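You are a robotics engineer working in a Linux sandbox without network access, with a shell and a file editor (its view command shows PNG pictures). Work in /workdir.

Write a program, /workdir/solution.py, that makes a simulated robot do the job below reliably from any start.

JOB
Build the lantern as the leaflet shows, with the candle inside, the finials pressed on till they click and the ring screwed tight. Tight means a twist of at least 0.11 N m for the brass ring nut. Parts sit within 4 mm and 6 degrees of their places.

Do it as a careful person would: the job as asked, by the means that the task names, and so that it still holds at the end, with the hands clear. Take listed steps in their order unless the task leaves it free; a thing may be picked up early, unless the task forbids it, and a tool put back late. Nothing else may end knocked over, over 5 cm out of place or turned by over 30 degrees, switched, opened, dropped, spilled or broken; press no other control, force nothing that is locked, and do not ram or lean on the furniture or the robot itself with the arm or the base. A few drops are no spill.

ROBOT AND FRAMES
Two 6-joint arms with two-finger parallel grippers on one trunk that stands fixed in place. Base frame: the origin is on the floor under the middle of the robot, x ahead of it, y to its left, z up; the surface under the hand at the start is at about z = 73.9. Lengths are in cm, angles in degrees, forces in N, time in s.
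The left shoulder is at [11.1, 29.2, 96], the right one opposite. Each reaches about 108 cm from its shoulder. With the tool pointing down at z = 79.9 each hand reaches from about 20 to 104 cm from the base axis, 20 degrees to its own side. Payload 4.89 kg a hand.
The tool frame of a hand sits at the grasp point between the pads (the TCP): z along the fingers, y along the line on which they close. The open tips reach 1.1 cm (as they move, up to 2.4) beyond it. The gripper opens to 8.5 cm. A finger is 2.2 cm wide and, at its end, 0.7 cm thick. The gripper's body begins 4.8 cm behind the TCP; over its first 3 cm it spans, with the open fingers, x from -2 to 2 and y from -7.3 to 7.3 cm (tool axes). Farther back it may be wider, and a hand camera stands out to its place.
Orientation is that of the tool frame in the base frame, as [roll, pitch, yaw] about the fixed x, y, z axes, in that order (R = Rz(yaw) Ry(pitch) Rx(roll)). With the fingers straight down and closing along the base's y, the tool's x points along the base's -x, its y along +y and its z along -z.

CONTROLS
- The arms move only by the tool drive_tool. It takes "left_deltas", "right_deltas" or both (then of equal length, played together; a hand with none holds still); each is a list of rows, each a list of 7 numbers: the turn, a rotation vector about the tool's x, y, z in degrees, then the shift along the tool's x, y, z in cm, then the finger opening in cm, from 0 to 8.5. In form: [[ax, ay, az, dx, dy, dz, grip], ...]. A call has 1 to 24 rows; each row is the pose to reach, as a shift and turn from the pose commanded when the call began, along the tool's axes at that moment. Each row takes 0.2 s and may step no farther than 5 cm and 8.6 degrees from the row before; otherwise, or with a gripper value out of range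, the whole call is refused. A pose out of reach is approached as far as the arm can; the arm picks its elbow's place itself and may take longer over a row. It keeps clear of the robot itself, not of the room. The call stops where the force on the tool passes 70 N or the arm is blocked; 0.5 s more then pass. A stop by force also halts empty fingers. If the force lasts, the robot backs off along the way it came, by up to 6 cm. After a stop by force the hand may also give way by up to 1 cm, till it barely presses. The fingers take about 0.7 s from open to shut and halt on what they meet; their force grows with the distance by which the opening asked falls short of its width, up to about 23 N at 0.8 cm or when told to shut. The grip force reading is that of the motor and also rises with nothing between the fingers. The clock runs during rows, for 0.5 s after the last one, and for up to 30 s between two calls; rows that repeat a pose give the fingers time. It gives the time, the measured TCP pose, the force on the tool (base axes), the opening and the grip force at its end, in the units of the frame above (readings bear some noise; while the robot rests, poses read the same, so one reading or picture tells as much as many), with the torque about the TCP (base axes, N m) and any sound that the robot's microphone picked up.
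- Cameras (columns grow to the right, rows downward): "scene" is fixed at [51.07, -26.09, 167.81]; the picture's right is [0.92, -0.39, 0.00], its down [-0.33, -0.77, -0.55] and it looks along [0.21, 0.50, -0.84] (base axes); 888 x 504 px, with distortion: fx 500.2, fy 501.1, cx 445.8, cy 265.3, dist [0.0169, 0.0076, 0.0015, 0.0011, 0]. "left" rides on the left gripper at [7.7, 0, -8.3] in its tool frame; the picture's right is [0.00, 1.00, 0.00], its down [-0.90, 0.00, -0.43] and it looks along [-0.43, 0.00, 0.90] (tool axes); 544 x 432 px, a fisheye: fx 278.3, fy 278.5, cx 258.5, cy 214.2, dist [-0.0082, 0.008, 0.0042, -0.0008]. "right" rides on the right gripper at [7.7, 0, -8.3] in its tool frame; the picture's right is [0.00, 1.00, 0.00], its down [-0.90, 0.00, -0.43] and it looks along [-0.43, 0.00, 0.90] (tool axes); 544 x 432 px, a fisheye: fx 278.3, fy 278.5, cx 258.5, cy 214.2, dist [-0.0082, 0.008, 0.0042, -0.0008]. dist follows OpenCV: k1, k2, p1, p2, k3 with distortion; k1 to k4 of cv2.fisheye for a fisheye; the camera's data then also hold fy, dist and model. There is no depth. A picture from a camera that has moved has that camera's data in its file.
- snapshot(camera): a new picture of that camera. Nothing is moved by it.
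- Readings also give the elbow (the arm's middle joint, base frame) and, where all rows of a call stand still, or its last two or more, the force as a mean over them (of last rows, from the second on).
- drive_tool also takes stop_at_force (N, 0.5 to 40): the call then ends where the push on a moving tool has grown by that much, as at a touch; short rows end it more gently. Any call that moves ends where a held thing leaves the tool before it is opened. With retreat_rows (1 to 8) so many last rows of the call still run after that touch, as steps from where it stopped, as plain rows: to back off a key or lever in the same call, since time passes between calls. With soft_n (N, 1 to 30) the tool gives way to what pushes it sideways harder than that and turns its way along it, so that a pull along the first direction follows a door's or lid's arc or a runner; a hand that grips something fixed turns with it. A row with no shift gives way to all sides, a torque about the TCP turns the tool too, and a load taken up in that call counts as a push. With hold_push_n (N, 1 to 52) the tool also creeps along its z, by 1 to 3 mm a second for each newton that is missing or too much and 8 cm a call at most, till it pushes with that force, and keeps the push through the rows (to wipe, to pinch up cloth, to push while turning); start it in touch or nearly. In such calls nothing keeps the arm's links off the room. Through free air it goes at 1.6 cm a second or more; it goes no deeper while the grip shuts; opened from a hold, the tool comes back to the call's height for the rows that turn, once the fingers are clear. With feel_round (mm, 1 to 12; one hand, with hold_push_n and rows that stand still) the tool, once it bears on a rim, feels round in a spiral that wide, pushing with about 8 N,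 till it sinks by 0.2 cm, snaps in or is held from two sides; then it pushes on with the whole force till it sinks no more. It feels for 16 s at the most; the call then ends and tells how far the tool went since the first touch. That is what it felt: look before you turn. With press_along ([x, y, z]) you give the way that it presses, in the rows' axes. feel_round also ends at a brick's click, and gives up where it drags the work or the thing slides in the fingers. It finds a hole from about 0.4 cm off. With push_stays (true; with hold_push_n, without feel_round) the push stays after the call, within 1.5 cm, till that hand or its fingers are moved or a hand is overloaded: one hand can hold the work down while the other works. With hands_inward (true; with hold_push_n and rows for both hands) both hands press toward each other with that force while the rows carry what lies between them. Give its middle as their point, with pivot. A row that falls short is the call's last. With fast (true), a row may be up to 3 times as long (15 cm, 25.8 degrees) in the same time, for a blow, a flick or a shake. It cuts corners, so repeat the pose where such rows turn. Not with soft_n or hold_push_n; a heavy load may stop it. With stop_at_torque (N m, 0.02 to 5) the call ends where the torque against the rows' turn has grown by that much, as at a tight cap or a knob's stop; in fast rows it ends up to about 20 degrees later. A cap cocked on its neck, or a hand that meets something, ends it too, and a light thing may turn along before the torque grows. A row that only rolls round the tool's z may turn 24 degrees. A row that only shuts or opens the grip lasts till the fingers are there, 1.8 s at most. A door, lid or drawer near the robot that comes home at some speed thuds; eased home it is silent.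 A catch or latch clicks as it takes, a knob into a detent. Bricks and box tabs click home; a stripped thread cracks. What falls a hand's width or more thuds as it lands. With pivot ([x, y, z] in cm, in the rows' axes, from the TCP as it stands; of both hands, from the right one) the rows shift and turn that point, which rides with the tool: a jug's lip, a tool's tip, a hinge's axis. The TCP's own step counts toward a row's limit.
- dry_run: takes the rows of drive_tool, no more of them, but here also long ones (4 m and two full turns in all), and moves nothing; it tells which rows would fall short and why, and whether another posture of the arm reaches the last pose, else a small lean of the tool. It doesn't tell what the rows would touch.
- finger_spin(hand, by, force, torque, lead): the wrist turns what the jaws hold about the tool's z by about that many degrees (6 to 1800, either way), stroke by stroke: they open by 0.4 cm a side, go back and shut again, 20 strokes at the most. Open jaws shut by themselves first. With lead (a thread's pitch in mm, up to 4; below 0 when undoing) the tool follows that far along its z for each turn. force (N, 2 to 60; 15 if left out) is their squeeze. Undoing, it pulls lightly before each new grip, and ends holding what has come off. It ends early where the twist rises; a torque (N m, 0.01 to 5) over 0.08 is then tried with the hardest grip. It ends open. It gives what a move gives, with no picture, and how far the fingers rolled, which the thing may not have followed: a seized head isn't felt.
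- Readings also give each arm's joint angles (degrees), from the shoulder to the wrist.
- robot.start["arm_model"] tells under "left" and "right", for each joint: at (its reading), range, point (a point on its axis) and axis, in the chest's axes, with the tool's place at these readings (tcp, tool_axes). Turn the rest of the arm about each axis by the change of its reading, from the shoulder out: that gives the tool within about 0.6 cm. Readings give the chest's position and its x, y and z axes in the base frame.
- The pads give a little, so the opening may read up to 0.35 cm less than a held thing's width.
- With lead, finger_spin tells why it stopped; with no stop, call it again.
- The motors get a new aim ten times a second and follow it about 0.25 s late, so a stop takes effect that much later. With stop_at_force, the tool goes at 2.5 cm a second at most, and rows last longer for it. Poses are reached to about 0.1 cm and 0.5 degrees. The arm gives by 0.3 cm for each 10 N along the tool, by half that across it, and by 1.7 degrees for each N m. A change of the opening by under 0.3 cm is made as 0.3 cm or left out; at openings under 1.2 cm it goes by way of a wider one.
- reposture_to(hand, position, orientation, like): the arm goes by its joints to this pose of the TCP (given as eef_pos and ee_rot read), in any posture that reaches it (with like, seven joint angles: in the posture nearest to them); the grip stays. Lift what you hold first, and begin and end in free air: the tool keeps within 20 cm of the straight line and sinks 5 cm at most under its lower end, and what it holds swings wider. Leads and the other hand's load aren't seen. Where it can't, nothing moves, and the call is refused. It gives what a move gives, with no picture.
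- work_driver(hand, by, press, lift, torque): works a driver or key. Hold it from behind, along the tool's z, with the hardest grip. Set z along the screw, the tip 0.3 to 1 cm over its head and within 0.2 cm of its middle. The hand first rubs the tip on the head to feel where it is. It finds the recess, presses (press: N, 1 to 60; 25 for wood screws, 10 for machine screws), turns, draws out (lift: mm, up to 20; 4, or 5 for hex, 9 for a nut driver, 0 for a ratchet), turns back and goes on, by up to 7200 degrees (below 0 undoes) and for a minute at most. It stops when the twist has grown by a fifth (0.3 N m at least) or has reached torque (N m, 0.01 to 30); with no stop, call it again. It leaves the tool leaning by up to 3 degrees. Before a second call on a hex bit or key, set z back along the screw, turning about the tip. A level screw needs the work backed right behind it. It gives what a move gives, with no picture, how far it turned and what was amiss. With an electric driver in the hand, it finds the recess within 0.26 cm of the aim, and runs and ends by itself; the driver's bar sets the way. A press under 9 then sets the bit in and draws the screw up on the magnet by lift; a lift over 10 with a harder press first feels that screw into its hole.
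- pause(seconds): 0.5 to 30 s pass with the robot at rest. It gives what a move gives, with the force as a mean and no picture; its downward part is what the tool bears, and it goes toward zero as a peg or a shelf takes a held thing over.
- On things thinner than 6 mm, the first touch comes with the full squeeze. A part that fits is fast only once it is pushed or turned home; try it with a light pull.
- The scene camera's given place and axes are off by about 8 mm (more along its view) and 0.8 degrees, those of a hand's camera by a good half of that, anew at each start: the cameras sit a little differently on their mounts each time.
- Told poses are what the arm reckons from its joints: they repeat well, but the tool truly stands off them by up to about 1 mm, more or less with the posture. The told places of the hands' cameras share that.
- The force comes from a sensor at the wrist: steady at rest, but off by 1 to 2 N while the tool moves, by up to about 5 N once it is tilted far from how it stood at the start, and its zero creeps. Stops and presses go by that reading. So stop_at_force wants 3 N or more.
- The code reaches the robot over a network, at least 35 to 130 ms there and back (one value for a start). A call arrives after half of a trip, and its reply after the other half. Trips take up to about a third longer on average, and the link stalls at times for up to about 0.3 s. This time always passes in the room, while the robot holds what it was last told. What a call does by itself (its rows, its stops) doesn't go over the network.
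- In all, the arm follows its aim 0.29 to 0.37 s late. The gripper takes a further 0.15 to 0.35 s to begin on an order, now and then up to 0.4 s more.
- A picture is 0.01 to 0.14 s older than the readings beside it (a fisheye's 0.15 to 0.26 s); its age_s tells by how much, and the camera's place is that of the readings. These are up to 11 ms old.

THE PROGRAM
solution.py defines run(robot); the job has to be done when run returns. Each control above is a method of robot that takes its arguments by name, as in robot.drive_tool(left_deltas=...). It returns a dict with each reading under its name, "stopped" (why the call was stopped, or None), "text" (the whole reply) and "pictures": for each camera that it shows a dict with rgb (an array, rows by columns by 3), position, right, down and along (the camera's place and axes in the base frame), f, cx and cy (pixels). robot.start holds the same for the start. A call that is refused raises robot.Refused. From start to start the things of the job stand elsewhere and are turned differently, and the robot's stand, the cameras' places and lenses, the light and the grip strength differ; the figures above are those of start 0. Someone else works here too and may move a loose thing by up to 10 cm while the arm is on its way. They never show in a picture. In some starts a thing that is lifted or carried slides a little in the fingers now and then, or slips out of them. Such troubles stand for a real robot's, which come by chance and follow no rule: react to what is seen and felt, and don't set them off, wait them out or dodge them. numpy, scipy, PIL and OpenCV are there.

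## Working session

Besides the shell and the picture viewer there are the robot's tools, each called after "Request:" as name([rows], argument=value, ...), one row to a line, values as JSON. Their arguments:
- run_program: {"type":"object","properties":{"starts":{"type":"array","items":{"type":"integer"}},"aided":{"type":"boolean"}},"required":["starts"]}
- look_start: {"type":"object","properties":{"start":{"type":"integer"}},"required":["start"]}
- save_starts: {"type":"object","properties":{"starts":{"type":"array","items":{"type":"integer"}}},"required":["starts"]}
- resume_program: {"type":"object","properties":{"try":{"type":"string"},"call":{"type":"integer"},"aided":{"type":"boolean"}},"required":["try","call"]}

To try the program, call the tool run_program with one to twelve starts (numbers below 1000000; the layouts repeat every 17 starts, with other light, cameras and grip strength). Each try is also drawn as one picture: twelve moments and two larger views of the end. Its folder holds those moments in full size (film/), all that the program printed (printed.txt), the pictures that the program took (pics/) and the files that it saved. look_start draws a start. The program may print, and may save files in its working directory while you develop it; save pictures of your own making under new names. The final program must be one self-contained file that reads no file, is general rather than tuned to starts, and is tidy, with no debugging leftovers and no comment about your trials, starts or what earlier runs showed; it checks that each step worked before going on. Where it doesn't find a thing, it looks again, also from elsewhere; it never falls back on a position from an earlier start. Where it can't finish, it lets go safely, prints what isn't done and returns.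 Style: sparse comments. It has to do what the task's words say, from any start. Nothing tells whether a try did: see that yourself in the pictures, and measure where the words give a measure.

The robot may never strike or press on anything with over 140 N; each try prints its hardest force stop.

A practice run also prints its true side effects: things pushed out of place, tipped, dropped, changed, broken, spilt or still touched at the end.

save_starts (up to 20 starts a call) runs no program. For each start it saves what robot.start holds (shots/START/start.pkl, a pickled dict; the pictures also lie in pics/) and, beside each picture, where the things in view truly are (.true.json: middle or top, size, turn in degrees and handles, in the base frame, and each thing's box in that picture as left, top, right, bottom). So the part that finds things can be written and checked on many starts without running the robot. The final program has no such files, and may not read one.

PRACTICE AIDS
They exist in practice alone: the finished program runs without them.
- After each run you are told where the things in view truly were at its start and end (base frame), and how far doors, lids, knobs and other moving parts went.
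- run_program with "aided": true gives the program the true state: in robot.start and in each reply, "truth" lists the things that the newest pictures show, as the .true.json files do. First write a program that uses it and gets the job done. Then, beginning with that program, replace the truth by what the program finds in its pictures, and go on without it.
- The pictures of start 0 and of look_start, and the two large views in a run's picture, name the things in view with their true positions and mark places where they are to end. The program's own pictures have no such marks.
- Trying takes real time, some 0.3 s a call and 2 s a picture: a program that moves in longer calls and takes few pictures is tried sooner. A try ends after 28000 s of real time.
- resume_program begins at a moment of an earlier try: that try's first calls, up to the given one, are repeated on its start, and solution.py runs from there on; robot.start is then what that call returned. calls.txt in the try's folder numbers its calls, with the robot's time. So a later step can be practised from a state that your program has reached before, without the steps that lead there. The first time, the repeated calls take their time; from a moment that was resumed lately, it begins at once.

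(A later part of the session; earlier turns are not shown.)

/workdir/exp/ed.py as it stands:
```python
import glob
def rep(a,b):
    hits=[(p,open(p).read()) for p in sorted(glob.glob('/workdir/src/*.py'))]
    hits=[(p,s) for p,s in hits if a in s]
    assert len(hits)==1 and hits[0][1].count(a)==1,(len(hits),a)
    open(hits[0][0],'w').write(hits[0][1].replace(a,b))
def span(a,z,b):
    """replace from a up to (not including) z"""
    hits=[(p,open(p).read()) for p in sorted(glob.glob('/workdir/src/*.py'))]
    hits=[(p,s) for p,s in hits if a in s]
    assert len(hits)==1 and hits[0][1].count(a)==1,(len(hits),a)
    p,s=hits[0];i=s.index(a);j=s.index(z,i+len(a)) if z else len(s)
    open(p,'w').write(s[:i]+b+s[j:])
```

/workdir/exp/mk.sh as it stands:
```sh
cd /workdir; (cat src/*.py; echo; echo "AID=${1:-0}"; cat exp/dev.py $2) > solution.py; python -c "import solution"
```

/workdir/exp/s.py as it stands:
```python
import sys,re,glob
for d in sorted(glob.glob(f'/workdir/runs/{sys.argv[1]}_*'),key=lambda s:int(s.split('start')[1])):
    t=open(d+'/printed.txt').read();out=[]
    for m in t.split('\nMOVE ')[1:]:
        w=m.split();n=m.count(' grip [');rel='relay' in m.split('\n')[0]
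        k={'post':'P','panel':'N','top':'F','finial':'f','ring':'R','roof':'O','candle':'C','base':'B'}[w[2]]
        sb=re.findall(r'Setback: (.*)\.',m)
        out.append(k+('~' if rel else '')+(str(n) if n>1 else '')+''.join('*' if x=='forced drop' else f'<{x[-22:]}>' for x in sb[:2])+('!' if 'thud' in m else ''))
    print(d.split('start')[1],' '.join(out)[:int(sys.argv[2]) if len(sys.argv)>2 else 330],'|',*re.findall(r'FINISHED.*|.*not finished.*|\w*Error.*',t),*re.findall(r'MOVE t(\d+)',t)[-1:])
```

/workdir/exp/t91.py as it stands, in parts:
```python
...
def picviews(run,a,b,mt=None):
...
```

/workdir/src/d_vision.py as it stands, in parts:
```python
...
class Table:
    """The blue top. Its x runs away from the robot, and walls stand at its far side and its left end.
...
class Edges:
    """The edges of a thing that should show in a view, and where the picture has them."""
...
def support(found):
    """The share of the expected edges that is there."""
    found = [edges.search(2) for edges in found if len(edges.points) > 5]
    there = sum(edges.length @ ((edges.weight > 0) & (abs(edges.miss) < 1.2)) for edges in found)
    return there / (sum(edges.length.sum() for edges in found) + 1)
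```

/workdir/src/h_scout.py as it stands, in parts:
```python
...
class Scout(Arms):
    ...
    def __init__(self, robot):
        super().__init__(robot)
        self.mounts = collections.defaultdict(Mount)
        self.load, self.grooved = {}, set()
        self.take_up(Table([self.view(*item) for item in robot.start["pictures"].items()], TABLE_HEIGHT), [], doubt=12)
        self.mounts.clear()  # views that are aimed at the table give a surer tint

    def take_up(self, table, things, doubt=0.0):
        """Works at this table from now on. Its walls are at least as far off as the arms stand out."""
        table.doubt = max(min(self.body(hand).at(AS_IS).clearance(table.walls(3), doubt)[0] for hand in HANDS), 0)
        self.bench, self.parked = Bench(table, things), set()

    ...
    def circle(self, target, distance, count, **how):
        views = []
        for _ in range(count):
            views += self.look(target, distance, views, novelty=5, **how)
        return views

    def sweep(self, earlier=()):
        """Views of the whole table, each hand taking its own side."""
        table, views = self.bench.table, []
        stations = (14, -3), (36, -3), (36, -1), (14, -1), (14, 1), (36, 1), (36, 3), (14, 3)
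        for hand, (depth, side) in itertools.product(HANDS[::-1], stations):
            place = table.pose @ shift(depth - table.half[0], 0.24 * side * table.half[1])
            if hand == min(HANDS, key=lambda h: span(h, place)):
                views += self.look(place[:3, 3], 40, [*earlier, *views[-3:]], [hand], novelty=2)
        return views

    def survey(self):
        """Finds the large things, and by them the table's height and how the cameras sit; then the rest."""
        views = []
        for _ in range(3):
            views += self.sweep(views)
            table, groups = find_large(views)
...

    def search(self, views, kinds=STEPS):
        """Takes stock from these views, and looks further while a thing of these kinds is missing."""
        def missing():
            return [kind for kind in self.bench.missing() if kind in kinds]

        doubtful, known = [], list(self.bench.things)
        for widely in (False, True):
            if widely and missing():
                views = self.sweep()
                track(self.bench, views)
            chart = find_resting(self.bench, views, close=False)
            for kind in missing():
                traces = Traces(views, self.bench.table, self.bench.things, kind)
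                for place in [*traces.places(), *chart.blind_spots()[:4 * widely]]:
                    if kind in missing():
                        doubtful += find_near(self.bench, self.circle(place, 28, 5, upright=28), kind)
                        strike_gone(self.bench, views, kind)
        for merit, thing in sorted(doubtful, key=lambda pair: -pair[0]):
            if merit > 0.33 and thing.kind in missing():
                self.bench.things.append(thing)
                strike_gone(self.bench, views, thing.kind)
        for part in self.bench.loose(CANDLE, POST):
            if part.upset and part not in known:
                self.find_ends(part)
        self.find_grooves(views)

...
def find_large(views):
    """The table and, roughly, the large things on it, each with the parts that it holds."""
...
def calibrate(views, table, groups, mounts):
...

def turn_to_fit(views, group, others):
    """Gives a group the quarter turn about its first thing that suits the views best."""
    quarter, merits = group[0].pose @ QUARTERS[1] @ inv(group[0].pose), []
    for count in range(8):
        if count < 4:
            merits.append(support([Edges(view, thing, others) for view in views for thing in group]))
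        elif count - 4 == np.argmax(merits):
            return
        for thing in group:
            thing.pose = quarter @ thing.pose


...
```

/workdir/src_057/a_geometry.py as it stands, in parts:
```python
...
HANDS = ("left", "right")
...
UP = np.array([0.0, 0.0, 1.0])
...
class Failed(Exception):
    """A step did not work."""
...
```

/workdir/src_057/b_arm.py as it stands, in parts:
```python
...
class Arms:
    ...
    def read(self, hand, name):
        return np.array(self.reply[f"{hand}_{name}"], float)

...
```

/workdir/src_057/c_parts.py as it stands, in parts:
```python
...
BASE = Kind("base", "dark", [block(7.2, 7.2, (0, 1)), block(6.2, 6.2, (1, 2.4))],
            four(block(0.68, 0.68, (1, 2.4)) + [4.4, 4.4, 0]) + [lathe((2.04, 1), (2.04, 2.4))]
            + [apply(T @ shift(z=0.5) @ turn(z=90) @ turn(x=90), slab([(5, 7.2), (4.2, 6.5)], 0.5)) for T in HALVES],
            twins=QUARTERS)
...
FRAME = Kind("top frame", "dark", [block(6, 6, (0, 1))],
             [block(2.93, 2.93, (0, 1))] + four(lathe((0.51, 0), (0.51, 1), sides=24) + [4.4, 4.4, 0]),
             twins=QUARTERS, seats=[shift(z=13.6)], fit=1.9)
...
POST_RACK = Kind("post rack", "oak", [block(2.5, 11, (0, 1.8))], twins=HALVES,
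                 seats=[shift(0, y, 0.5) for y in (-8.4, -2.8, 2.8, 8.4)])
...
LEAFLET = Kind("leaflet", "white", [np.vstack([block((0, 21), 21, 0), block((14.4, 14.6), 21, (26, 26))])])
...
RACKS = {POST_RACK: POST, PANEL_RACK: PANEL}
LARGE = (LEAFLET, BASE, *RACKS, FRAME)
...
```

View /workdir/v/a.png

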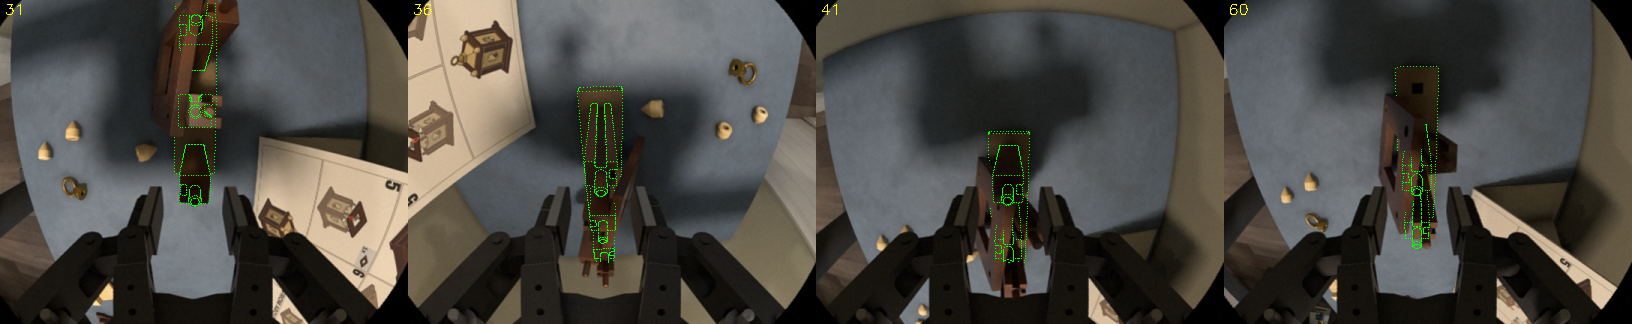

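```bash
cd /workdir && cat > /tmp/e.py <<'E'
exec(open('/workdir/exp/ed.py').read())
rep('''        self.mounts.clear()  # views that are aimed at the table give a surer tint
''','')
span('''        views = []
        for _ in range(3):
            views += self.sweep(views)''','''    def search(self''','''        views = []
        for _ in range(3):
            self.mounts.clear()
            views = self.sweep(views)
            table, groups = find_large(views)
            self.take_up(table, [], doubt=2)
            marks = [group[0].pose for group in groups if group[0].kind in (BASE, FRAME, POST_RACK)] or [table.pose]
            for hand in HANDS:
                mark = min(marks, key=lambda pose: span(hand, pose))
                views += self.circle(mark[:3, 3] + 2 * UP, 28.5, 4, hands=[hand])
            table, groups = find_large(views)
            things = calibrate(views, table, groups, [self.mounts[hand] for hand in HANDS])
            if {thing.kind for thing in things if borne_out(views, thing, things)} >= {LEAFLET, BASE, *RACKS}:
                break
        else:
            raise Failed("the base, the racks and the leaflet can't all be made out")
        self.take_up(Table(views, table.height), things)
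        self.search(views)

''')
rep('''def turn_to_fit(views, group, others):''','''def borne_out(views, thing, others):
    """Whether the views show its edges; the leaflet's shape is known only roughly."""
    return support([Edges(view, thing, others) for view in views]) > (0.25 if thing.kind is LEAFLET else 0.55)


def turn_to_fit(views, group, others):''')
E
python /tmp/e.py; python exp/lint.py
cat > exp/t98.py <<'E'
exec(open('/workdir/exp/t91.py').read())
import os
S={}
for d in sorted(glob.glob('runs/*_start*')):
    s=d.split('start')[-1]
    if s.isdigit() and os.path.exists(d+'/pics/000_scene.png') and len(os.listdir(d+'/pics'))>60 and 20<int(d[5:8])<56: S[int(s)]=d
A=[]
for s,d in list(S.items())[int(sys.argv[1])::2]:
    V,mt=picviews(d[5:],1,70);V=V[:16]
    t,g=find_large(V);th=calibrate(V,t,g,[mt[h] for h in HANDS])
    sup={x[0].kind:support([Edges(v,x[0],th) for v in V]) for x in g};A.append([s]+[sup.get(k,-1) for k in LARGE])
A=np.array(A)
for k in range(1,6): print(LARGE[k-1].name,A[np.argsort(A[:,k])[:5]][:,[0,k]].round(2).tolist())
E
time (python exp/t98.py 0 > /tmp/a.txt &  python exp/t98.py 1 > /tmp/b.txt; wait); cat /tmp/a.txt /tmp/b.txt
```

```text
2222 lines; 0 over 120; max 120
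Still running in the background as job /tmp/bash_jobs.1000/c3d116eb73c1 (pid 20732).
```

```bash
cd /workdir && cat /tmp/a.txt /tmp/b.txt; cat /tmp/bash_jobs.1000/c3d116eb73c1/stderr; sh exp/mk.sh 0
```

```text
leaflet [[237.0, 0.51], [248.0, 0.55], [21.0, 0.57], [113.0, 0.58], [48.0, 0.6]]
base [[46.0, 0.85], [117.0, 0.86], [15.0, 0.89], [215.0, 0.89], [227.0, 0.9]]
post rack [[3.0, 0.78], [223.0, 0.8], [237.0, 0.82], [19.0, 0.84], [1.0, 0.85]]
panel rack [[127.0, 0.85], [231.0, 0.87], [242.0, 0.88], [22.0, 0.88], [1.0, 0.88]]
top frame [[13.0, 0.89], [111.0, 0.91], [109.0, 0.91], [22.0, 0.91], [254.0, 0.92]]
leaflet [[118.0, 0.56], [241.0, 0.6], [230.0, 0.62], [224.0, 0.62], [214.0, 0.63]]
base [[49.0, 0.84], [6.0, 0.85], [108.0, 0.85], [208.0, 0.87], [45.0, 0.87]]
post rack [[2.0, 0.78], [207.0, 0.8], [1056.0, 0.84], [204.0, 0.85], [238.0, 0.86]]
panel rack [[112.0, 0.84], [212.0, 0.84], [204.0, 0.85], [12.0, 0.86], [253.0, 0.86]]
top frame [[114.0, 0.91], [238.0, 0.91], [126.0, 0.91], [47.0, 0.91], [2.0, 0.92]]

real	11m36.758s
user	21m57.350s
sys	0m5.204s
```

Request:
run_program(starts=[279,2158,2181,2051,76,2011,2081,2176,2094,2085,2188,2198])

```text
start 279: the program ran to its end; ended at 1110 s after 464 calls; force stops 0; side effects: none; picture: runs/068_start279/film.png
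truly, at the start (base frame, cm): lantern base middle [87.7, 10.1, 75.6], turned -82.0 degrees; grooved post middle [90.5, 42.7, 82.1], turned -91.0 degrees; lantern panel middle [87.2, -14.3, 80.5], turned -15.0 degrees; grooved post middle [90.4, 37.1, 82.1], turned 89.0 degrees; lantern panel middle [86.0, -18.7, 80.5], turned -15.0 degrees; grooved post middle [90.3, 31.5, 82.1], turned -1.0 degrees; lantern panel middle [84.8, -23.2, 80.5], turned -15.0 degrees; grooved post middle [90.1, 25.9, 82.1], turned 179.0 degrees; lantern panel middle [83.7, -27.6, 80.5], turned -15.0 degrees; battery candle middle [74.0, 18.7, 77.2], turned -162.0 degrees; top frame middle [69.0, -12.9, 74.9], turned -24.0 degrees; lantern roof middle [73.4, -28.9, 77.5], turned 160.0 degrees; pointed finial middle [89.7, 52.0, 75.3], turned 117.0 degrees; pointed finial middle [105.6, 32.6, 75.3], turned -29.0 degrees; pointed finial middle [83.0, 32.1, 75.3], turned 130.0 degrees; pointed finial middle [67.3, 8.2, 75.3], turned 77.0 degrees
truly, at the end (base frame, cm): lantern base middle [77.1, 0.6, 75.6], turned 66.0 degrees; grooved post middle [74.9, 6.4, 82.7], turned -114.0 degrees; lantern panel middle [73.1, 2.5, 82.3], turned 65.0 degrees; grooved post middle [79.2, -5.3, 82.7], turned 63.0 degrees; lantern panel middle [75.3, -3.4, 82.3], turned 155.0 degrees; grooved post middle [71.2, -1.6, 82.7], turned -24.0 degrees; lantern panel middle [81.2, -1.2, 82.3], turned -115.0 degrees; grooved post middle [82.9, 2.7, 82.7], turned 155.0 degrees; lantern panel middle [79.0, 4.6, 82.3], turned 155.0 degrees; battery candle middle [77.1, 0.5, 78.2], turned 54.0 degrees; top frame middle [77.1, 0.7, 88.5], turned -115.0 degrees; lantern roof middle [77.1, 0.7, 91.3], turned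 -115.0 degrees; pointed finial middle [71.3, -1.6, 90.4], turned -169.0 degrees; pointed finial middle [74.9, 6.4, 90.4], turned -167.0 degrees; pointed finial middle [79.2, -5.3, 90.4], turned -157.0 degrees; pointed finial middle [82.9, 2.7, 90.4], turned 120.0 degrees

start 2158: the program ran to its end; ended at 1020 s after 440 calls; force stops 0; side effects: none; picture: runs/068_start2158/film.png
truly, at the start (base frame, cm): lantern base middle [93.4, 21.7, 74.2], turned 0.0 degrees; grooved post middle [96.7, 53.5, 80.7], turned -102.0 degrees; lantern panel middle [90.2, -8.3, 79.1], turned 2.0 degrees; grooved post middle [95.5, 48.0, 80.7], turned 78.0 degrees; lantern panel middle [90.3, -12.9, 79.1], turned 2.0 degrees; grooved post middle [94.4, 42.5, 80.7], turned -12.0 degrees; lantern panel middle [90.4, -17.5, 79.1], turned 2.0 degrees; grooved post middle [93.3, 37.0, 80.7], turned 168.0 degrees; lantern panel middle [90.6, -22.1, 79.1], turned 2.0 degrees; battery candle middle [78.7, 33.4, 75.8], turned -10.0 degrees; top frame middle [74.4, 9.6, 73.5], turned 20.0 degrees; lantern roof middle [95.4, 5.3, 76.1], turned -113.0 degrees; pointed finial middle [78.3, 48.1, 73.9], turned -53.0 degrees; pointed finial middle [77.3, 55.9, 73.9], turned 27.0 degrees; pointed finial middle [72.6, 26.5, 73.9], turned 137.0 degrees; pointed finial middle [83.4, 35.2, 73.9], turned 110.0 degrees
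truly, at the end (base frame, cm): lantern base middle [75.7, -8.4, 74.2], turned 89.0 degrees; grooved post middle [80.1, -12.9, 81.3], turned 89.0 degrees; lantern panel middle [71.3, -8.3, 80.9], turned 88.0 degrees; grooved post middle [71.2, -12.7, 81.3], turned -1.0 degrees; lantern panel middle [75.7, -12.8, 80.9], turned -2.0 degrees; grooved post middle [71.4, -3.9, 81.3], turned -91.0 degrees; lantern panel middle [80.1, -8.5, 80.9], turned 89.0 degrees; grooved post middle [80.2, -4.0, 81.3], turned 179.0 degrees; lantern panel middle [75.8, -3.9, 80.9], turned -1.0 degrees; top frame middle [75.8, -8.3, 87.1], turned 88.0 degrees; lantern roof middle [75.8, -8.3, 89.9], turned 178.0 degrees; pointed finial middle [80.2, -4.0, 89.0], turned 113.0 degrees; pointed finial middle [71.2, -12.7, 89.0], turned -169.0 degrees; pointed finial middle [71.4, -3.9, 89.0], turned -158.0 degrees; pointed finial middle [80.1, -12.9, 89.0], turned -175.0 degrees; brass ring nut middle [75.8, -8.3, 94.2], turned 82.0 degrees

start 2181: the program ran to its end; ended at 1058 s after 452 calls; force stops 0; side effects: none; picture: runs/068_start2181/film.png
truly, at the start (base frame, cm): lantern base middle [90.3, 11.9, 74.5], turned -91.0 degrees; grooved post middle [94.6, 47.5, 81.0], turned -107.0 degrees; lantern panel middle [93.4, -11.4, 79.4], turned 6.0 degrees; grooved post middle [93.0, 42.2, 81.0], turned 73.0 degrees; lantern panel middle [93.8, -16.0, 79.4], turned 6.0 degrees; grooved post middle [91.4, 36.8, 81.0], turned -17.0 degrees; lantern panel middle [94.3, -20.5, 79.4], turned 6.0 degrees; grooved post middle [89.8, 31.4, 81.0], turned 163.0 degrees; lantern panel middle [94.7, -25.1, 79.4], turned 6.0 degrees; battery candle middle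 [86.3, 0.0, 76.1], turned 166.0 degrees; top frame middle [72.5, 2.2, 73.8], turned 21.0 degrees; lantern roof middle [80.6, -21.6, 76.3], turned 13.0 degrees; pointed finial middle [72.2, 14.9, 74.1], turned 148.0 degrees; pointed finial middle [75.3, 44.1, 74.1], turned 22.0 degrees; pointed finial middle [83.6, 40.7, 74.1], turned 25.0 degrees; pointed finial middle [81.5, 22.6, 74.1], turned 137.0 degrees
truly, at the end (base frame, cm): lantern base middle [77.0, -1.9, 74.5], turned 135.0 degrees; grooved post middle [70.7, -1.9, 81.6], turned -46.0 degrees; grooved post middle [83.2, -1.9, 81.6], turned 137.0 degrees; lantern panel middle [73.9, -5.1, 81.2], turned 136.0 degrees; grooved post middle [77.0, -8.1, 81.6], turned 45.0 degrees; grooved post middle [76.9, 4.3, 81.6], turned -133.0 degrees; lantern panel middle [80.1, 1.2, 81.2], turned -44.0 degrees; battery candle middle [77.0, -2.0, 77.1], turned 76.0 degrees; top frame middle [76.9, -1.9, 87.4], turned 45.0 degrees; lantern roof middle [76.9, -1.9, 90.1], turned 137.0 degrees; pointed finial middle [83.3, -1.9, 89.2], turned -112.0 degrees; pointed finial middle [76.9, 4.3, 89.2], turned 110.0 degrees; pointed finial middle [70.7, -1.9, 89.2], turned -176.0 degrees; pointed finial middle [77.0, -8.1, 89.2], turned -172.0 degrees; brass ring nut middle [76.9, -1.9, 94.4], turned 88.0 degrees

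start 2051: the program ran to its end; ended at 1080 s after 471 calls; force stops 0; side effects: none; picture: runs/068_start2051/film.png
truly, at the start (base frame, cm): lantern base middle [72.2, 22.9, 74.8], turned -95.0 degrees; grooved post middle [77.3, 60.2, 81.3], turned -60.0 degrees; lantern panel middle [90.6, 6.1, 79.7], turned 13.0 degrees; grooved post middle [80.1, 55.4, 81.3], turned 120.0 degrees; lantern panel middle [91.7, 1.6, 79.7], turned 13.0 degrees; grooved post middle [82.8, 50.5, 81.3], turned 30.0 degrees; lantern panel middle [92.7, -2.9, 79.7], turned 13.0 degrees; grooved post middle [85.6, 45.6, 81.3], turned -150.0 degrees; lantern panel middle [93.8, -7.3, 79.7], turned 13.0 degrees; battery candle middle [60.5, 38.7, 76.4], turned -147.0 degrees; top frame middle [74.9, 0.6, 74.1], turned -159.0 degrees; lantern roof middle [83.0, -17.5, 76.6], turned 40.0 degrees; pointed finial middle [73.9, 71.5, 74.4], turned 171.0 degrees; pointed finial middle [68.4, 44.5, 74.4], turned 132.0 degrees; pointed finial middle [85.0, 28.8, 74.4], turned 99.0 degrees; pointed finial middle [69.6, 34.4, 74.4], turned -75.0 degrees
truly, at the end (base frame, cm): lantern base middle [75.1, 1.1, 74.8], turned 11.0 degrees; lantern panel middle [79.5, 1.9, 81.5], turned -79.0 degrees; grooved post middle [80.3, -2.4, 81.9], turned 100.0 degrees; lantern panel middle [76.0, -3.3, 81.5], turned 11.0 degrees; grooved post middle [69.9, 4.6, 81.9], turned -78.0 degrees; lantern panel middle [74.3, 5.4, 81.5], turned 10.0 degrees; grooved post middle [71.6, -4.1, 81.9], turned 10.0 degrees; lantern panel middle [70.8, 0.2, 81.5], turned 100.0 degrees; battery candle middle [75.1, 1.1, 77.4], turned -177.0 degrees; top frame middle [75.1, 1.1, 87.7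], turned -169.0 degrees; lantern roof middle [75.1, 1.1, 90.4], turned 13.0 degrees; pointed finial middle [69.9, 4.5, 89.6], turned 166.0 degrees; pointed finial middle [71.6, -4.1, 89.6], turned -163.0 degrees; pointed finial middle [78.6, 6.2, 89.6], turned 124.0 degrees; pointed finial middle [80.3, -2.4, 89.6], turned -162.0 degrees; brass ring nut middle [75.1, 1.1, 94.7], turned 92.0 degrees

start 76: the program ran to its end; ended at 1160 s after 489 calls; force stops 0; side effects: none; picture: runs/068_start76/film.png
truly, at the start (base frame, cm): lantern base middle [76.7, 6.0, 75.2], turned -67.0 degrees; grooved post middle [90.9, 38.8, 81.7], turned -96.0 degrees; lantern panel middle [87.5, -17.3, 80.1], turned -11.0 degrees; grooved post middle [90.3, 33.3, 81.7], turned 84.0 degrees; lantern panel middle [86.6, -21.8, 80.1], turned -11.0 degrees; grooved post middle [89.7, 27.7, 81.7], turned -6.0 degrees; lantern panel middle [85.7, -26.3, 80.1], turned -11.0 degrees; grooved post middle [89.2, 22.1, 81.7], turned 174.0 degrees; lantern panel middle [84.9, -30.8, 80.1], turned -11.0 degrees; battery candle middle [63.7, 21.6, 76.8], turned 60.0 degrees; top frame middle [73.6, -12.9, 74.5], turned 88.0 degrees; lantern roof middle [72.6, -34.7, 77.0], turned 69.0 degrees; pointed finial middle [64.1, 30.2, 74.8], turned 162.0 degrees; pointed finial middle [76.1, 29.3, 74.8], turned 16.0 degrees; pointed finial middle [76.7, 38.2, 74.8], turned 45.0 degrees; pointed finial middle [91.1, 6.2, 74.8], turned -62.0 degrees
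truly, at the end (base frame, cm): lantern base middle [73.0, 2.9, 75.2], turned 177.0 degrees; grooved post middle [68.3, -1.2, 82.3], turned -4.0 degrees; lantern panel middle [68.6, 3.3, 81.9], turned 86.0 degrees; lantern panel middle [72.7, -1.5, 81.9], turned 175.0 degrees; grooved post middle [77.1, -1.8, 82.3], turned 85.0 degrees; lantern panel middle [73.3, 7.3, 81.9], turned 176.0 degrees; grooved post middle [68.9, 7.6, 82.3], turned -93.0 degrees; lantern panel middle [77.4, 2.7, 81.9], turned 86.0 degrees; top frame middle [73.0, 3.0, 88.1], turned -4.0 degrees; lantern roof middle [73.1, 3.0, 90.8], turned 175.0 degrees; pointed finial middle [77.1, -1.8, 89.9], turned -157.0 degrees; pointed finial middle [77.6, 7.1, 90.0], turned 122.0 degrees; pointed finial middle [68.3, -1.2, 89.9], turned -173.0 degrees; pointed finial middle [68.9, 7.6, 90.0], turned -177.0 degrees; brass ring nut middle [73.1, 3.0, 95.1], turned 90.0 degrees

start 2011: the program ran to its end; ended at 1111 s after 454 calls; force stops 0; side effects: none; picture: runs/068_start2011/film.png
truly, at the start (base frame, cm): lantern base middle [90.3, 11.9, 75.7], turned -91.0 degrees; grooved post middle [94.6, 47.5, 82.2], turned -107.0 degrees; lantern panel middle [93.4, -11.4, 80.6], turned 6.0 degrees; grooved post middle [93.0, 42.2, 82.2], turned 73.0 degrees; lantern panel middle [93.8, -16.0, 80.6], turned 6.0 degrees; grooved post middle [91.4, 36.8, 82.2], turned -17.0 degrees; lantern panel middle [94.3, -20.5, 80.6], turned 6.0 degrees; grooved post middle [89.8, 31.4, 82.2], turned 163.0 degrees; lantern panel middle [94.7, -25.1, 80.6], turned 6.0 degrees; battery candle middle [86.3, 0.0, 77.3], turned 166.0 degrees; top frame middle [72.5, 2.2, 75.0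], turned 21.0 degrees; lantern roof middle [80.6, -21.6, 77.6], turned 13.0 degrees; pointed finial middle [72.2, 14.9, 75.4], turned 148.0 degrees; pointed finial middle [75.3, 44.1, 75.4], turned 22.0 degrees; pointed finial middle [83.6, 40.7, 75.4], turned 25.0 degrees; pointed finial middle [81.5, 22.6, 75.4], turned 137.0 degrees
truly, at the end (base frame, cm): lantern base middle [77.1, -2.0, 75.7], turned 45.0 degrees; grooved post middle [70.9, -2.0, 82.8], turned -45.0 degrees; lantern panel middle [73.9, 1.1, 82.4], turned 45.0 degrees; grooved post middle [83.4, -2.0, 82.8], turned 135.0 degrees; lantern panel middle [74.0, -5.2, 82.4], turned 135.0 degrees; grooved post middle [77.2, -8.3, 82.8], turned 45.0 degrees; lantern panel middle [80.2, 1.1, 82.4], turned -45.0 degrees; grooved post middle [77.1, 4.2, 82.8], turned -136.0 degrees; battery candle middle [77.1, -2.1, 78.3], turned 166.0 degrees; top frame middle [77.2, -2.1, 88.6], turned 134.0 degrees; lantern roof middle [77.1, -2.0, 91.4], turned 134.0 degrees; pointed finial middle [83.4, -2.0, 90.5], turned -109.0 degrees; pointed finial middle [77.1, 4.2, 90.5], turned 112.0 degrees; pointed finial middle [70.9, -2.0, 90.5], turned -175.0 degrees; pointed finial middle [77.2, -8.3, 90.5], turned -175.0 degrees; brass ring nut middle [77.1, -2.0, 95.7], turned 84.0 degrees

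start 2081: the program ran to its end; ended at 1226 s after 538 calls; force stops 0; side effects: none; picture: runs/068_start2081/film.png
truly, at the start (base frame, cm): lantern base middle [87.7, 10.1, 75.3], turned -82.0 degrees; grooved post middle [90.5, 42.7, 81.8], turned -91.0 degrees; lantern panel middle [87.2, -14.3, 80.2], turned -15.0 degrees; grooved post middle [90.4, 37.1, 81.8], turned 89.0 degrees; lantern panel middle [86.0, -18.7, 80.2], turned -15.0 degrees; grooved post middle [90.3, 31.5, 81.8], turned -1.0 degrees; lantern panel middle [84.8, -23.2, 80.2], turned -15.0 degrees; grooved post middle [90.1, 25.9, 81.8], turned 179.0 degrees; lantern panel middle [83.7, -27.6, 80.2], turned -15.0 degrees; battery candle middle [74.0, 18.7, 76.9], turned -162.0 degrees; top frame middle [69.0, -12.9, 74.6], turned -24.0 degrees; lantern roof middle [73.4, -28.9, 77.1], turned 160.0 degrees; pointed finial middle [89.7, 52.0, 74.9], turned 117.0 degrees; pointed finial middle [105.6, 32.6, 74.9], turned -29.0 degrees; pointed finial middle [83.0, 32.1, 74.9], turned 130.0 degrees; pointed finial middle [67.3, 8.2, 74.9], turned 77.0 degrees
truly, at the end (base frame, cm): lantern base middle [72.9, -7.7, 75.3], turned 134.0 degrees; grooved post middle [66.7, -7.5, 82.4], turned -48.0 degrees; lantern panel middle [76.0, -10.8, 82.0], turned 43.0 degrees; grooved post middle [73.1, -1.4, 82.4], turned -136.0 degrees; lantern panel middle [76.2, -4.6, 82.0], turned -46.0 degrees; grooved post middle [72.7, -13.9, 82.4], turned 44.0 degrees; grooved post middle [79.2, -7.8, 82.4], turned 134.0 degrees; lantern panel middle [69.7, -10.7, 82.0], turned -47.0 degrees; battery candle middle [73.0, -7.7, 77.9], turned 108.0 degrees; top frame middle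 [72.9, -7.6, 88.2], turned -47.0 degrees; lantern roof middle [72.9, -7.6, 90.9], turned -137.0 degrees; pointed finial middle [72.7, -13.9, 90.1], turned -71.0 degrees; pointed finial middle [66.7, -7.5, 90.0], turned -157.0 degrees; pointed finial middle [73.1, -1.4, 90.0], turned 124.0 degrees; pointed finial middle [79.2, -7.8, 90.0], turned 113.0 degrees; brass ring nut middle [72.9, -7.6, 95.2], turned 83.0 degrees

start 2176: the program ran to its end; ended at 1048 s after 450 calls; force stops 0; side effects: none; picture: runs/068_start2176/film.png
truly, at the start (base frame, cm): lantern base middle [85.6, 26.1, 75.6], turned -173.0 degrees; grooved post middle [81.6, 58.8, 82.1], turned -79.0 degrees; lantern panel middle [89.0, 12.5, 80.5], turned 15.0 degrees; grooved post middle [82.7, 53.3, 82.1], turned 101.0 degrees; lantern panel middle [90.1, 8.1, 80.5], turned 15.0 degrees; grooved post middle [83.7, 47.8, 82.1], turned 11.0 degrees; lantern panel middle [91.3, 3.6, 80.5], turned 15.0 degrees; grooved post middle [84.8, 42.3, 82.1], turned -169.0 degrees; lantern panel middle [92.4, -0.8, 80.5], turned 15.0 degrees; battery candle middle [70.1, 14.1, 77.3], turned -36.0 degrees; top frame middle [74.2, 1.7, 74.9], turned 113.0 degrees; lantern roof middle [79.9, -15.1, 77.5], turned -82.0 degrees; pointed finial middle [70.2, 38.0, 75.3], turned 72.0 degrees; pointed finial middle [63.5, 46.0, 75.3], turned -179.0 degrees; pointed finial middle [74.8, 42.6, 75.3], turned -132.0 degrees; pointed finial middle [68.6, 57.2, 75.3], turned 92.0 degrees
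truly, at the end (base frame, cm): lantern base middle [71.1, 19.5, 75.6], turned -39.0 degrees; grooved post middle [64.9, 18.9, 82.7], turned -41.0 degrees; grooved post middle [77.3, 20.2, 82.8], turned 141.0 degrees; lantern panel middle [73.9, 23.0, 82.3], turned 141.0 degrees; grooved post middle [70.5, 25.8, 82.7], turned -129.0 degrees; lantern panel middle [68.3, 16.1, 82.3], turned 141.0 degrees; grooved post middle [71.7, 13.3, 82.7], turned 51.0 degrees; battery candle middle [71.1, 19.5, 78.3], turned 53.0 degrees; top frame middle [71.1, 19.6, 88.5], turned 141.0 degrees; lantern roof middle [71.1, 19.6, 91.3], turned 143.0 degrees; pointed finial middle [77.3, 20.2, 90.4], turned 57.0 degrees; pointed finial middle [64.9, 18.9, 90.4], turned -130.0 degrees; pointed finial middle [71.7, 13.3, 90.4], turned -137.0 degrees; pointed finial middle [70.5, 25.8, 90.4], turned 73.0 degrees; brass ring nut middle [71.1, 19.6, 95.6], turned 103.0 degrees

start 2094: the program ran to its end; ended at 1010 s after 443 calls; force stops 0; side effects: none; picture: runs/068_start2094/film.png
truly, at the start (base frame, cm): lantern base middle [88.0, 6.3, 74.6], turned 83.0 degrees; grooved post middle [89.2, 48.1, 81.1], turned -97.0 degrees; lantern panel middle [92.1, -12.5, 79.5], turned -3.0 degrees; grooved post middle [88.5, 42.6, 81.1], turned 83.0 degrees; lantern panel middle [91.9, -17.1, 79.5], turned -3.0 degrees; grooved post middle [87.9, 37.0, 81.1], turned -7.0 degrees; lantern panel middle [91.7, -21.7, 79.5], turned -3.0 degrees; grooved post middle [87.2, 31.5, 81.1], turned 173.0 degrees; lantern panel middle [91.5, -26.3, 79.5], turned -3.0 degrees; battery candle middle [74.0, 19.6, 76.2], turned 51.0 degrees; top frame middle [74.8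, -14.6, 73.9], turned -158.0 degrees; lantern roof middle [75.6, -36.0, 76.4], turned -92.0 degrees; pointed finial middle [78.9, 35.7, 74.2], turned -48.0 degrees; pointed finial middle [74.3, 39.0, 74.2], turned -111.0 degrees; pointed finial middle [97.4, 49.7, 74.2], turned 89.0 degrees; pointed finial middle [84.8, 23.0, 74.2], turned 137.0 degrees
truly, at the end (base frame, cm): lantern base middle [74.4, 3.1, 74.6], turned -180.0 degrees; grooved post middle [70.0, 7.5, 81.7], turned -90.0 degrees; lantern panel middle [70.0, 3.1, 81.3], turned 90.0 degrees; grooved post middle [78.8, -1.3, 81.7], turned 90.0 degrees; lantern panel middle [74.5, -1.3, 81.3], turned 0.0 degrees; lantern panel middle [74.4, 7.5, 81.3], turned -180.0 degrees; grooved post middle [70.0, -1.3, 81.7], turned -1.0 degrees; lantern panel middle [78.8, 3.2, 81.3], turned -90.0 degrees; battery candle middle [74.4, 3.1, 77.2], turned 51.0 degrees; top frame middle [74.4, 3.1, 87.5], turned 179.0 degrees; lantern roof middle [74.3, 3.1, 90.2], turned 0.0 degrees; pointed finial middle [78.8, 7.5, 89.3], turned 133.0 degrees; pointed finial middle [70.0, 7.5, 89.3], turned 122.0 degrees; pointed finial middle [70.0, -1.3, 89.4], turned -171.0 degrees; pointed finial middle [78.8, -1.3, 89.4], turned -165.0 degrees; brass ring nut middle [74.3, 3.1, 94.5], turned 89.0 degrees

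start 2085: the program ran to its end; ended at 1347 s after 581 calls; force stops 0; side effects: none; picture: runs/068_start2085/film.png
truly, at the start (base frame, cm): lantern base middle [72.2, 22.9, 74.5], turned -95.0 degrees; grooved post middle [77.3, 60.2, 81.0], turned -60.0 degrees; lantern panel middle [90.6, 6.1, 79.4], turned 13.0 degrees; grooved post middle [80.1, 55.4, 81.0], turned 120.0 degrees; lantern panel middle [91.7, 1.6, 79.4], turned 13.0 degrees; grooved post middle [82.8, 50.5, 81.0], turned 30.0 degrees; lantern panel middle [92.7, -2.9, 79.4], turned 13.0 degrees; grooved post middle [85.6, 45.6, 81.0], turned -150.0 degrees; lantern panel middle [93.8, -7.3, 79.4], turned 13.0 degrees; battery candle middle [60.5, 38.7, 76.1], turned -147.0 degrees; top frame middle [74.9, 0.6, 73.8], turned -159.0 degrees; lantern roof middle [83.0, -17.5, 76.4], turned 40.0 degrees; pointed finial middle [73.9, 71.5, 74.2], turned 171.0 degrees; pointed finial middle [68.4, 44.5, 74.2], turned 132.0 degrees; pointed finial middle [85.0, 28.8, 74.2], turned 99.0 degrees; pointed finial middle [69.6, 34.4, 74.2], turned -75.0 degrees
truly, at the end (base frame, cm): lantern base middle [75.0, 0.9, 74.5], turned 12.0 degrees; grooved post middle [71.6, -4.3, 81.6], turned 11.0 degrees; lantern panel middle [79.4, 1.8, 81.2], turned -79.0 degrees; grooved post middle [80.2, -2.5, 81.6], turned 100.0 degrees; lantern panel middle [75.9, -3.4, 81.2], turned 11.0 degrees; grooved post middle [69.8, 4.3, 81.6], turned -79.0 degrees; lantern panel middle [74.1, 5.2, 81.2], turned 11.0 degrees; lantern panel middle [70.7, 0.0, 81.2], turned 101.0 degrees; battery candle middle [75.0, 0.9, 77.1], turned -177.0 degrees; top frame middle [75.0, 0.9, 87.4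], turned -79.0 degrees; lantern roof middle [75.1, 0.9, 90.2], turned 11.0 degrees; pointed finial middle [69.8, 4.3, 89.3], turned 167.0 degrees; pointed finial middle [71.6, -4.3, 89.3], turned -161.0 degrees; pointed finial middle [78.5, 6.1, 89.3], turned 124.0 degrees; pointed finial middle [80.2, -2.5, 89.3], turned -138.0 degrees; brass ring nut middle [75.1, 0.9, 94.5], turned 86.0 degrees

start 2188: the program ran to its end; ended at 1094 s after 458 calls; force stops 0; side effects: none; picture: runs/068_start2188/film.png
truly, at the start (base frame, cm): lantern base middle [86.0, 19.3, 75.3], turned -85.0 degrees; grooved post middle [88.8, 55.6, 81.8], turned -88.0 degrees; lantern panel middle [86.1, 3.6, 80.2], turned 27.0 degrees; grooved post middle [88.9, 50.0, 81.8], turned 92.0 degrees; lantern panel middle [88.2, -0.5, 80.2], turned 27.0 degrees; grooved post middle [89.1, 44.4, 81.8], turned 2.0 degrees; lantern panel middle [90.3, -4.6, 80.2], turned 27.0 degrees; grooved post middle [89.3, 38.8, 81.8], turned -178.0 degrees; lantern panel middle [92.4, -8.7, 80.2], turned 27.0 degrees; battery candle middle [92.4, 31.5, 76.9], turned 144.0 degrees; top frame middle [72.4, -4.7, 74.6], turned 125.0 degrees; lantern roof middle [70.7, 10.1, 77.2], turned -71.0 degrees; pointed finial middle [72.0, 41.5, 74.9], turned 118.0 degrees; pointed finial middle [83.1, 38.6, 74.9], turned 37.0 degrees; pointed finial middle [66.0, 38.5, 74.9], turned 118.0 degrees; pointed finial middle [70.1, 19.1, 74.9], turned 112.0 degrees
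truly, at the end (base frame, cm): lantern base middle [74.2, -9.0, 75.3], turned 6.0 degrees; grooved post middle [78.2, -4.1, 82.4], turned -174.0 degrees; lantern panel middle [78.6, -8.6, 82.0], turned -85.0 degrees; grooved post middle [69.4, -5.0, 82.4], turned -85.0 degrees; lantern panel middle [74.6, -13.4, 82.0], turned 6.0 degrees; grooved post middle [70.2, -13.8, 82.4], turned 5.0 degrees; lantern panel middle [73.7, -4.5, 82.0], turned 5.0 degrees; grooved post middle [79.0, -12.9, 82.4], turned 96.0 degrees; lantern panel middle [69.7, -9.5, 82.0], turned 95.0 degrees; battery candle middle [74.2, -9.0, 77.9], turned 131.0 degrees; top frame middle [74.2, -9.0, 88.2], turned 95.0 degrees; lantern roof middle [74.1, -8.9, 91.0], turned -84.0 degrees; pointed finial middle [70.2, -13.8, 90.1], turned 179.0 degrees; pointed finial middle [69.4, -5.0, 90.1], turned 102.0 degrees; pointed finial middle [79.0, -12.9, 90.1], turned 178.0 degrees; pointed finial middle [78.2, -4.1, 90.1], turned 101.0 degrees

start 2198: the program ran to its end; ended at 1105 s after 473 calls; force stops 0; side effects: none; picture: runs/068_start2198/film.png
truly, at the start (base frame, cm): lantern base middle [90.3, 11.9, 74.8], turned -91.0 degrees; grooved post middle [94.6, 47.5, 81.3], turned -107.0 degrees; lantern panel middle [93.4, -11.4, 79.7], turned 6.0 degrees; grooved post middle [93.0, 42.2, 81.3], turned 73.0 degrees; lantern panel middle [93.8, -16.0, 79.7], turned 6.0 degrees; grooved post middle [91.4, 36.8, 81.3], turned -17.0 degrees; lantern panel middle [94.3, -20.5, 79.7], turned 6.0 degrees; grooved post middle [89.8, 31.4, 81.3], turned 163.0 degrees; lantern panel middle [94.7, -25.1, 79.7], turned 6.0 degrees; battery candle middle [86.3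, 0.0, 76.4], turned 166.0 degrees; top frame middle [72.5, 2.2, 74.1], turned 21.0 degrees; lantern roof middle [80.6, -21.6, 76.7], turned 13.0 degrees; pointed finial middle [72.2, 14.9, 74.5], turned 148.0 degrees; pointed finial middle [75.3, 44.1, 74.5], turned 22.0 degrees; pointed finial middle [83.6, 40.7, 74.5], turned 25.0 degrees; pointed finial middle [81.5, 22.6, 74.5], turned 137.0 degrees
truly, at the end (base frame, cm): lantern base middle [76.9, -2.2, 74.8], turned 46.0 degrees; grooved post middle [70.7, -2.2, 81.9], turned -44.0 degrees; lantern panel middle [80.0, 0.9, 81.5], turned -45.0 degrees; grooved post middle [77.0, -8.5, 81.9], turned 45.0 degrees; lantern panel middle [80.1, -5.3, 81.5], turned 45.0 degrees; grooved post middle [83.2, -2.2, 81.9], turned 136.0 degrees; lantern panel middle [73.9, -5.4, 81.5], turned 135.0 degrees; grooved post middle [76.9, 4.0, 81.9], turned -134.0 degrees; battery candle middle [77.0, -2.2, 77.4], turned 165.0 degrees; top frame middle [77.0, -2.2, 87.7], turned 135.0 degrees; lantern roof middle [77.0, -2.2, 90.5], turned 46.0 degrees; pointed finial middle [83.2, -2.2, 89.6], turned -113.0 degrees; pointed finial middle [76.9, 4.0, 89.6], turned 112.0 degrees; pointed finial middle [70.7, -2.2, 89.6], turned -172.0 degrees; pointed finial middle [77.0, -8.5, 89.6], turned -173.0 degrees; brass ring nut middle [77.0, -2.2, 94.8], turned 93.0 degrees
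```

```bash
cd /workdir; python exp/s.py 068 330; grep -h "SEARCHED" runs/068_start*/printed.txt -m1; cat exp/t57.py; python exp/t57.py 068
```

```text
76 B~ C<le is not where it was> C P P P P N N N N F f~ f2 f~ f2 f~ f2 f~ f2 O R~ R2 | FINISHED [] 1155.9 921
279 f~ B~ C P P P P N N N N F f2 f2 f~ f2 f~ f2 O R~ R~ R2 | FINISHED [] 1103.9 868
2011 F~ C~ B~ C P P P P N N N N F f2 f2 f~ f2 f~ f2 O R~ R2 | FINISHED [] 1104.8 865
2051 F~ B~ C P P P P N N N N F<ped out of the fingers> F f2 f2 f2 f~ f2 O R~ R~ R2 | FINISHED [] 1075.8 854
2081 F~ B~ C P P P P<ped out of the fingers> P<ped out of the fingers> P~ P N N N N F f2 f2 f~ f2 f~ f2 O R~ R2 | FINISHED [] 1222.3 993
2085 F~<ped out of the fingers> F~ B~ C P<ped out of the fingers> P~ P2 P P P N N N N F f2 f2 f2 f~ f~ f2 O R~ R~ R<ped out of the fingers> R~ R~ R2 | FINISHED [] 1343.7 1116
2094 R~ B~ C P P P P N N N N F f2 f2 f2 f~ f2 O R~ R2 | FINISHED [] 1006.2 779
2158 B~ C P P P P N N N N F f2 f2 f2 f~ f2 O R~ R2 | FINISHED [] 1016.1 747
2176 C~ B~ C P P P P N N N N F f2 f2 f2 f~ f2 O R~ R~ R2 | FINISHED [] 1044.8 815
2181 F~ C~ B~ C P P P P N N N N F f2 f2 f~ f2 f~ f2 O R~ R2 | FINISHED [] 1052.0 831
2188 F~ B~ C P P P P N N N N F f2 f2 f2 f~ f2 O R~ R2 | FINISHED [] 1090.5 797
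2198 F~ C~ B~ C P P P P N N N N F f2 f2 f~ f2 f~ f2 O R~ R2 | FINISHED [] 1099.3 834
SEARCHED 100.9 19 missing []
SEARCHED 91.8 17 missing []
SEARCHED 97.8 19 missing []
SEARCHED 111.5 21 missing []
SEARCHED 112.2 21 missing []
SEARCHED 92.2 17 missing []
SEARCHED 117.5 21 missing []
SEARCHED 90.8 17 missing []
SEARCHED 92.7 16 missing []
SEARCHED 96.7 19 missing []
SEARCHED 91.6 17 missing []
SEARCHED 98.9 19 missing []
exec(open('/workdir/exp/plot.py').read())
ims=[]
for d in sorted(glob.glob(f'runs/{sys.argv[1]}_*')):
    r=d.split('/')[1];L=log(r);b=state(L[-1]);v,=views(L,[-1])
    ims.append(over(v,[],1.3,label=r,crop=(b.all(ROOF)[0].centre-3*UP,150)))
mont(ims,'v/a.png',4)
```

View /workdir/v/a.png

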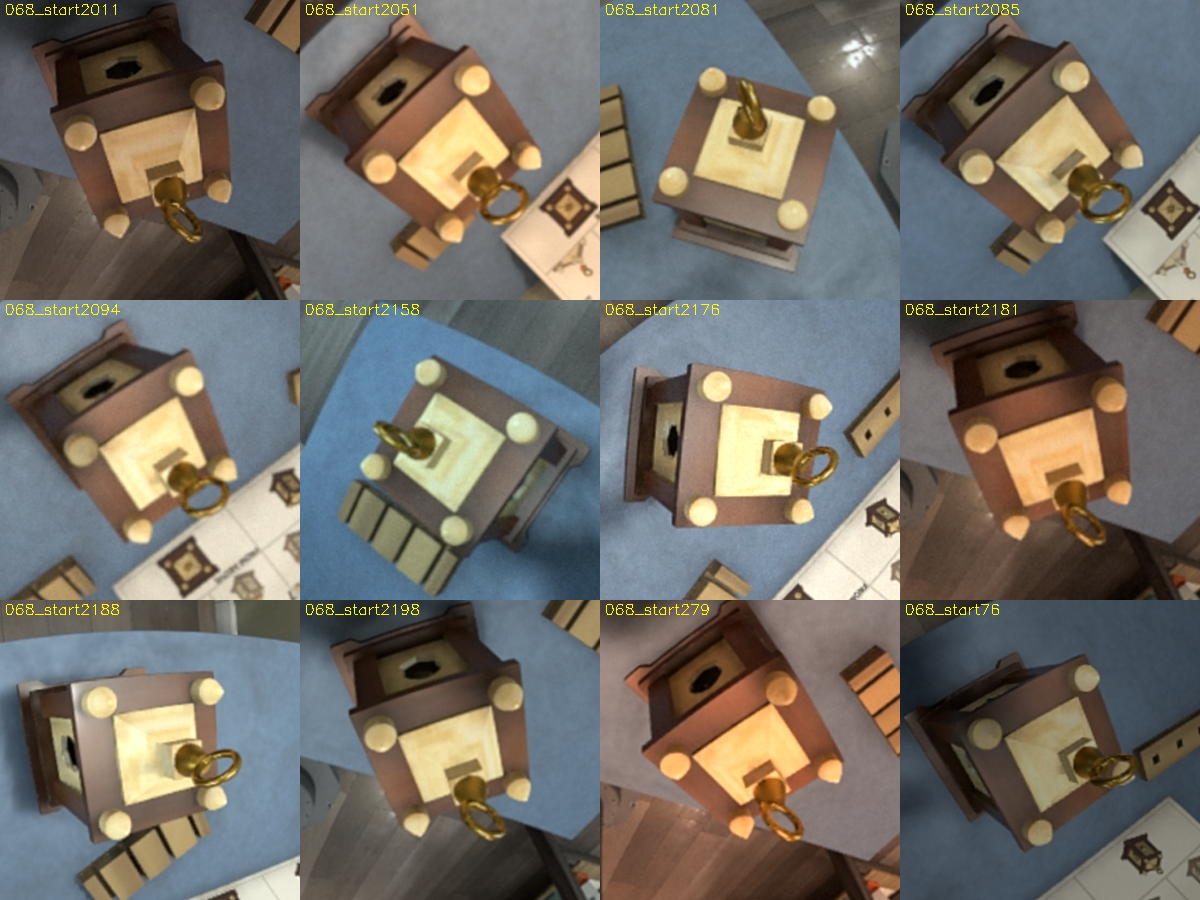

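```bash
cd /workdir && for d in runs/068_start*; do echo "$d snaps $(grep -c snap $d/printed.txt) twist $(grep 'push_n14' $d/printed.txt | tail -1 | grep -o ' M[-0-9.]*')"; done; cp -r src src_068; cat src/*.py > solution.py; cp solution.py final_candidate_2.py; python exp/lint.py; python -c "import solution"; grep -n "open(\|pickle\|truth" solution.py; sed -n '/def survey/,/def search/p' solution.py
```

```text
runs/068_start2011 snaps 4 twist  M0.25
runs/068_start2051 snaps 4 twist  M0.24
runs/068_start2081 snaps 4 twist  M0.21
runs/068_start2085 snaps 4 twist  M0.29
runs/068_start2094 snaps 4 twist  M0.22
runs/068_start2158 snaps 4 twist  M0.29
runs/068_start2176 snaps 4 twist  M0.16
runs/068_start2181 snaps 4 twist  M0.22
runs/068_start2188 snaps 4 twist  M0.23
runs/068_start2198 snaps 4 twist  M0.14
runs/068_start279 snaps 4 twist  M0.26
runs/068_start76 snaps 4 twist  M0.29
2222 lines; 0 over 120; max 120
    def survey(self):
        """Finds the large things, and by them the table's height and how the cameras sit; then the rest."""
        views = []
        for _ in range(3):
            self.mounts.clear()
            views = self.sweep(views)
            table, groups = find_large(views)
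            self.take_up(table, [], doubt=2)
            marks = [group[0].pose for group in groups if group[0].kind in (BASE, FRAME, POST_RACK)] or [table.pose]
            for hand in HANDS:
                mark = min(marks, key=lambda pose: span(hand, pose))
                views += self.circle(mark[:3, 3] + 2 * UP, 28.5, 4, hands=[hand])
            table, groups = find_large(views)
            things = calibrate(views, table, groups, [self.mounts[hand] for hand in HANDS])
            if {thing.kind for thing in things if borne_out(views, thing, things)} >= {LEAFLET, BASE, *RACKS}:
                break
        else:
            raise Failed("the base, the racks and the leaflet can't all be made out")
        self.take_up(Table(views, table.height), things)
        self.search(views)

    def search(self, views, kinds=STEPS):
```

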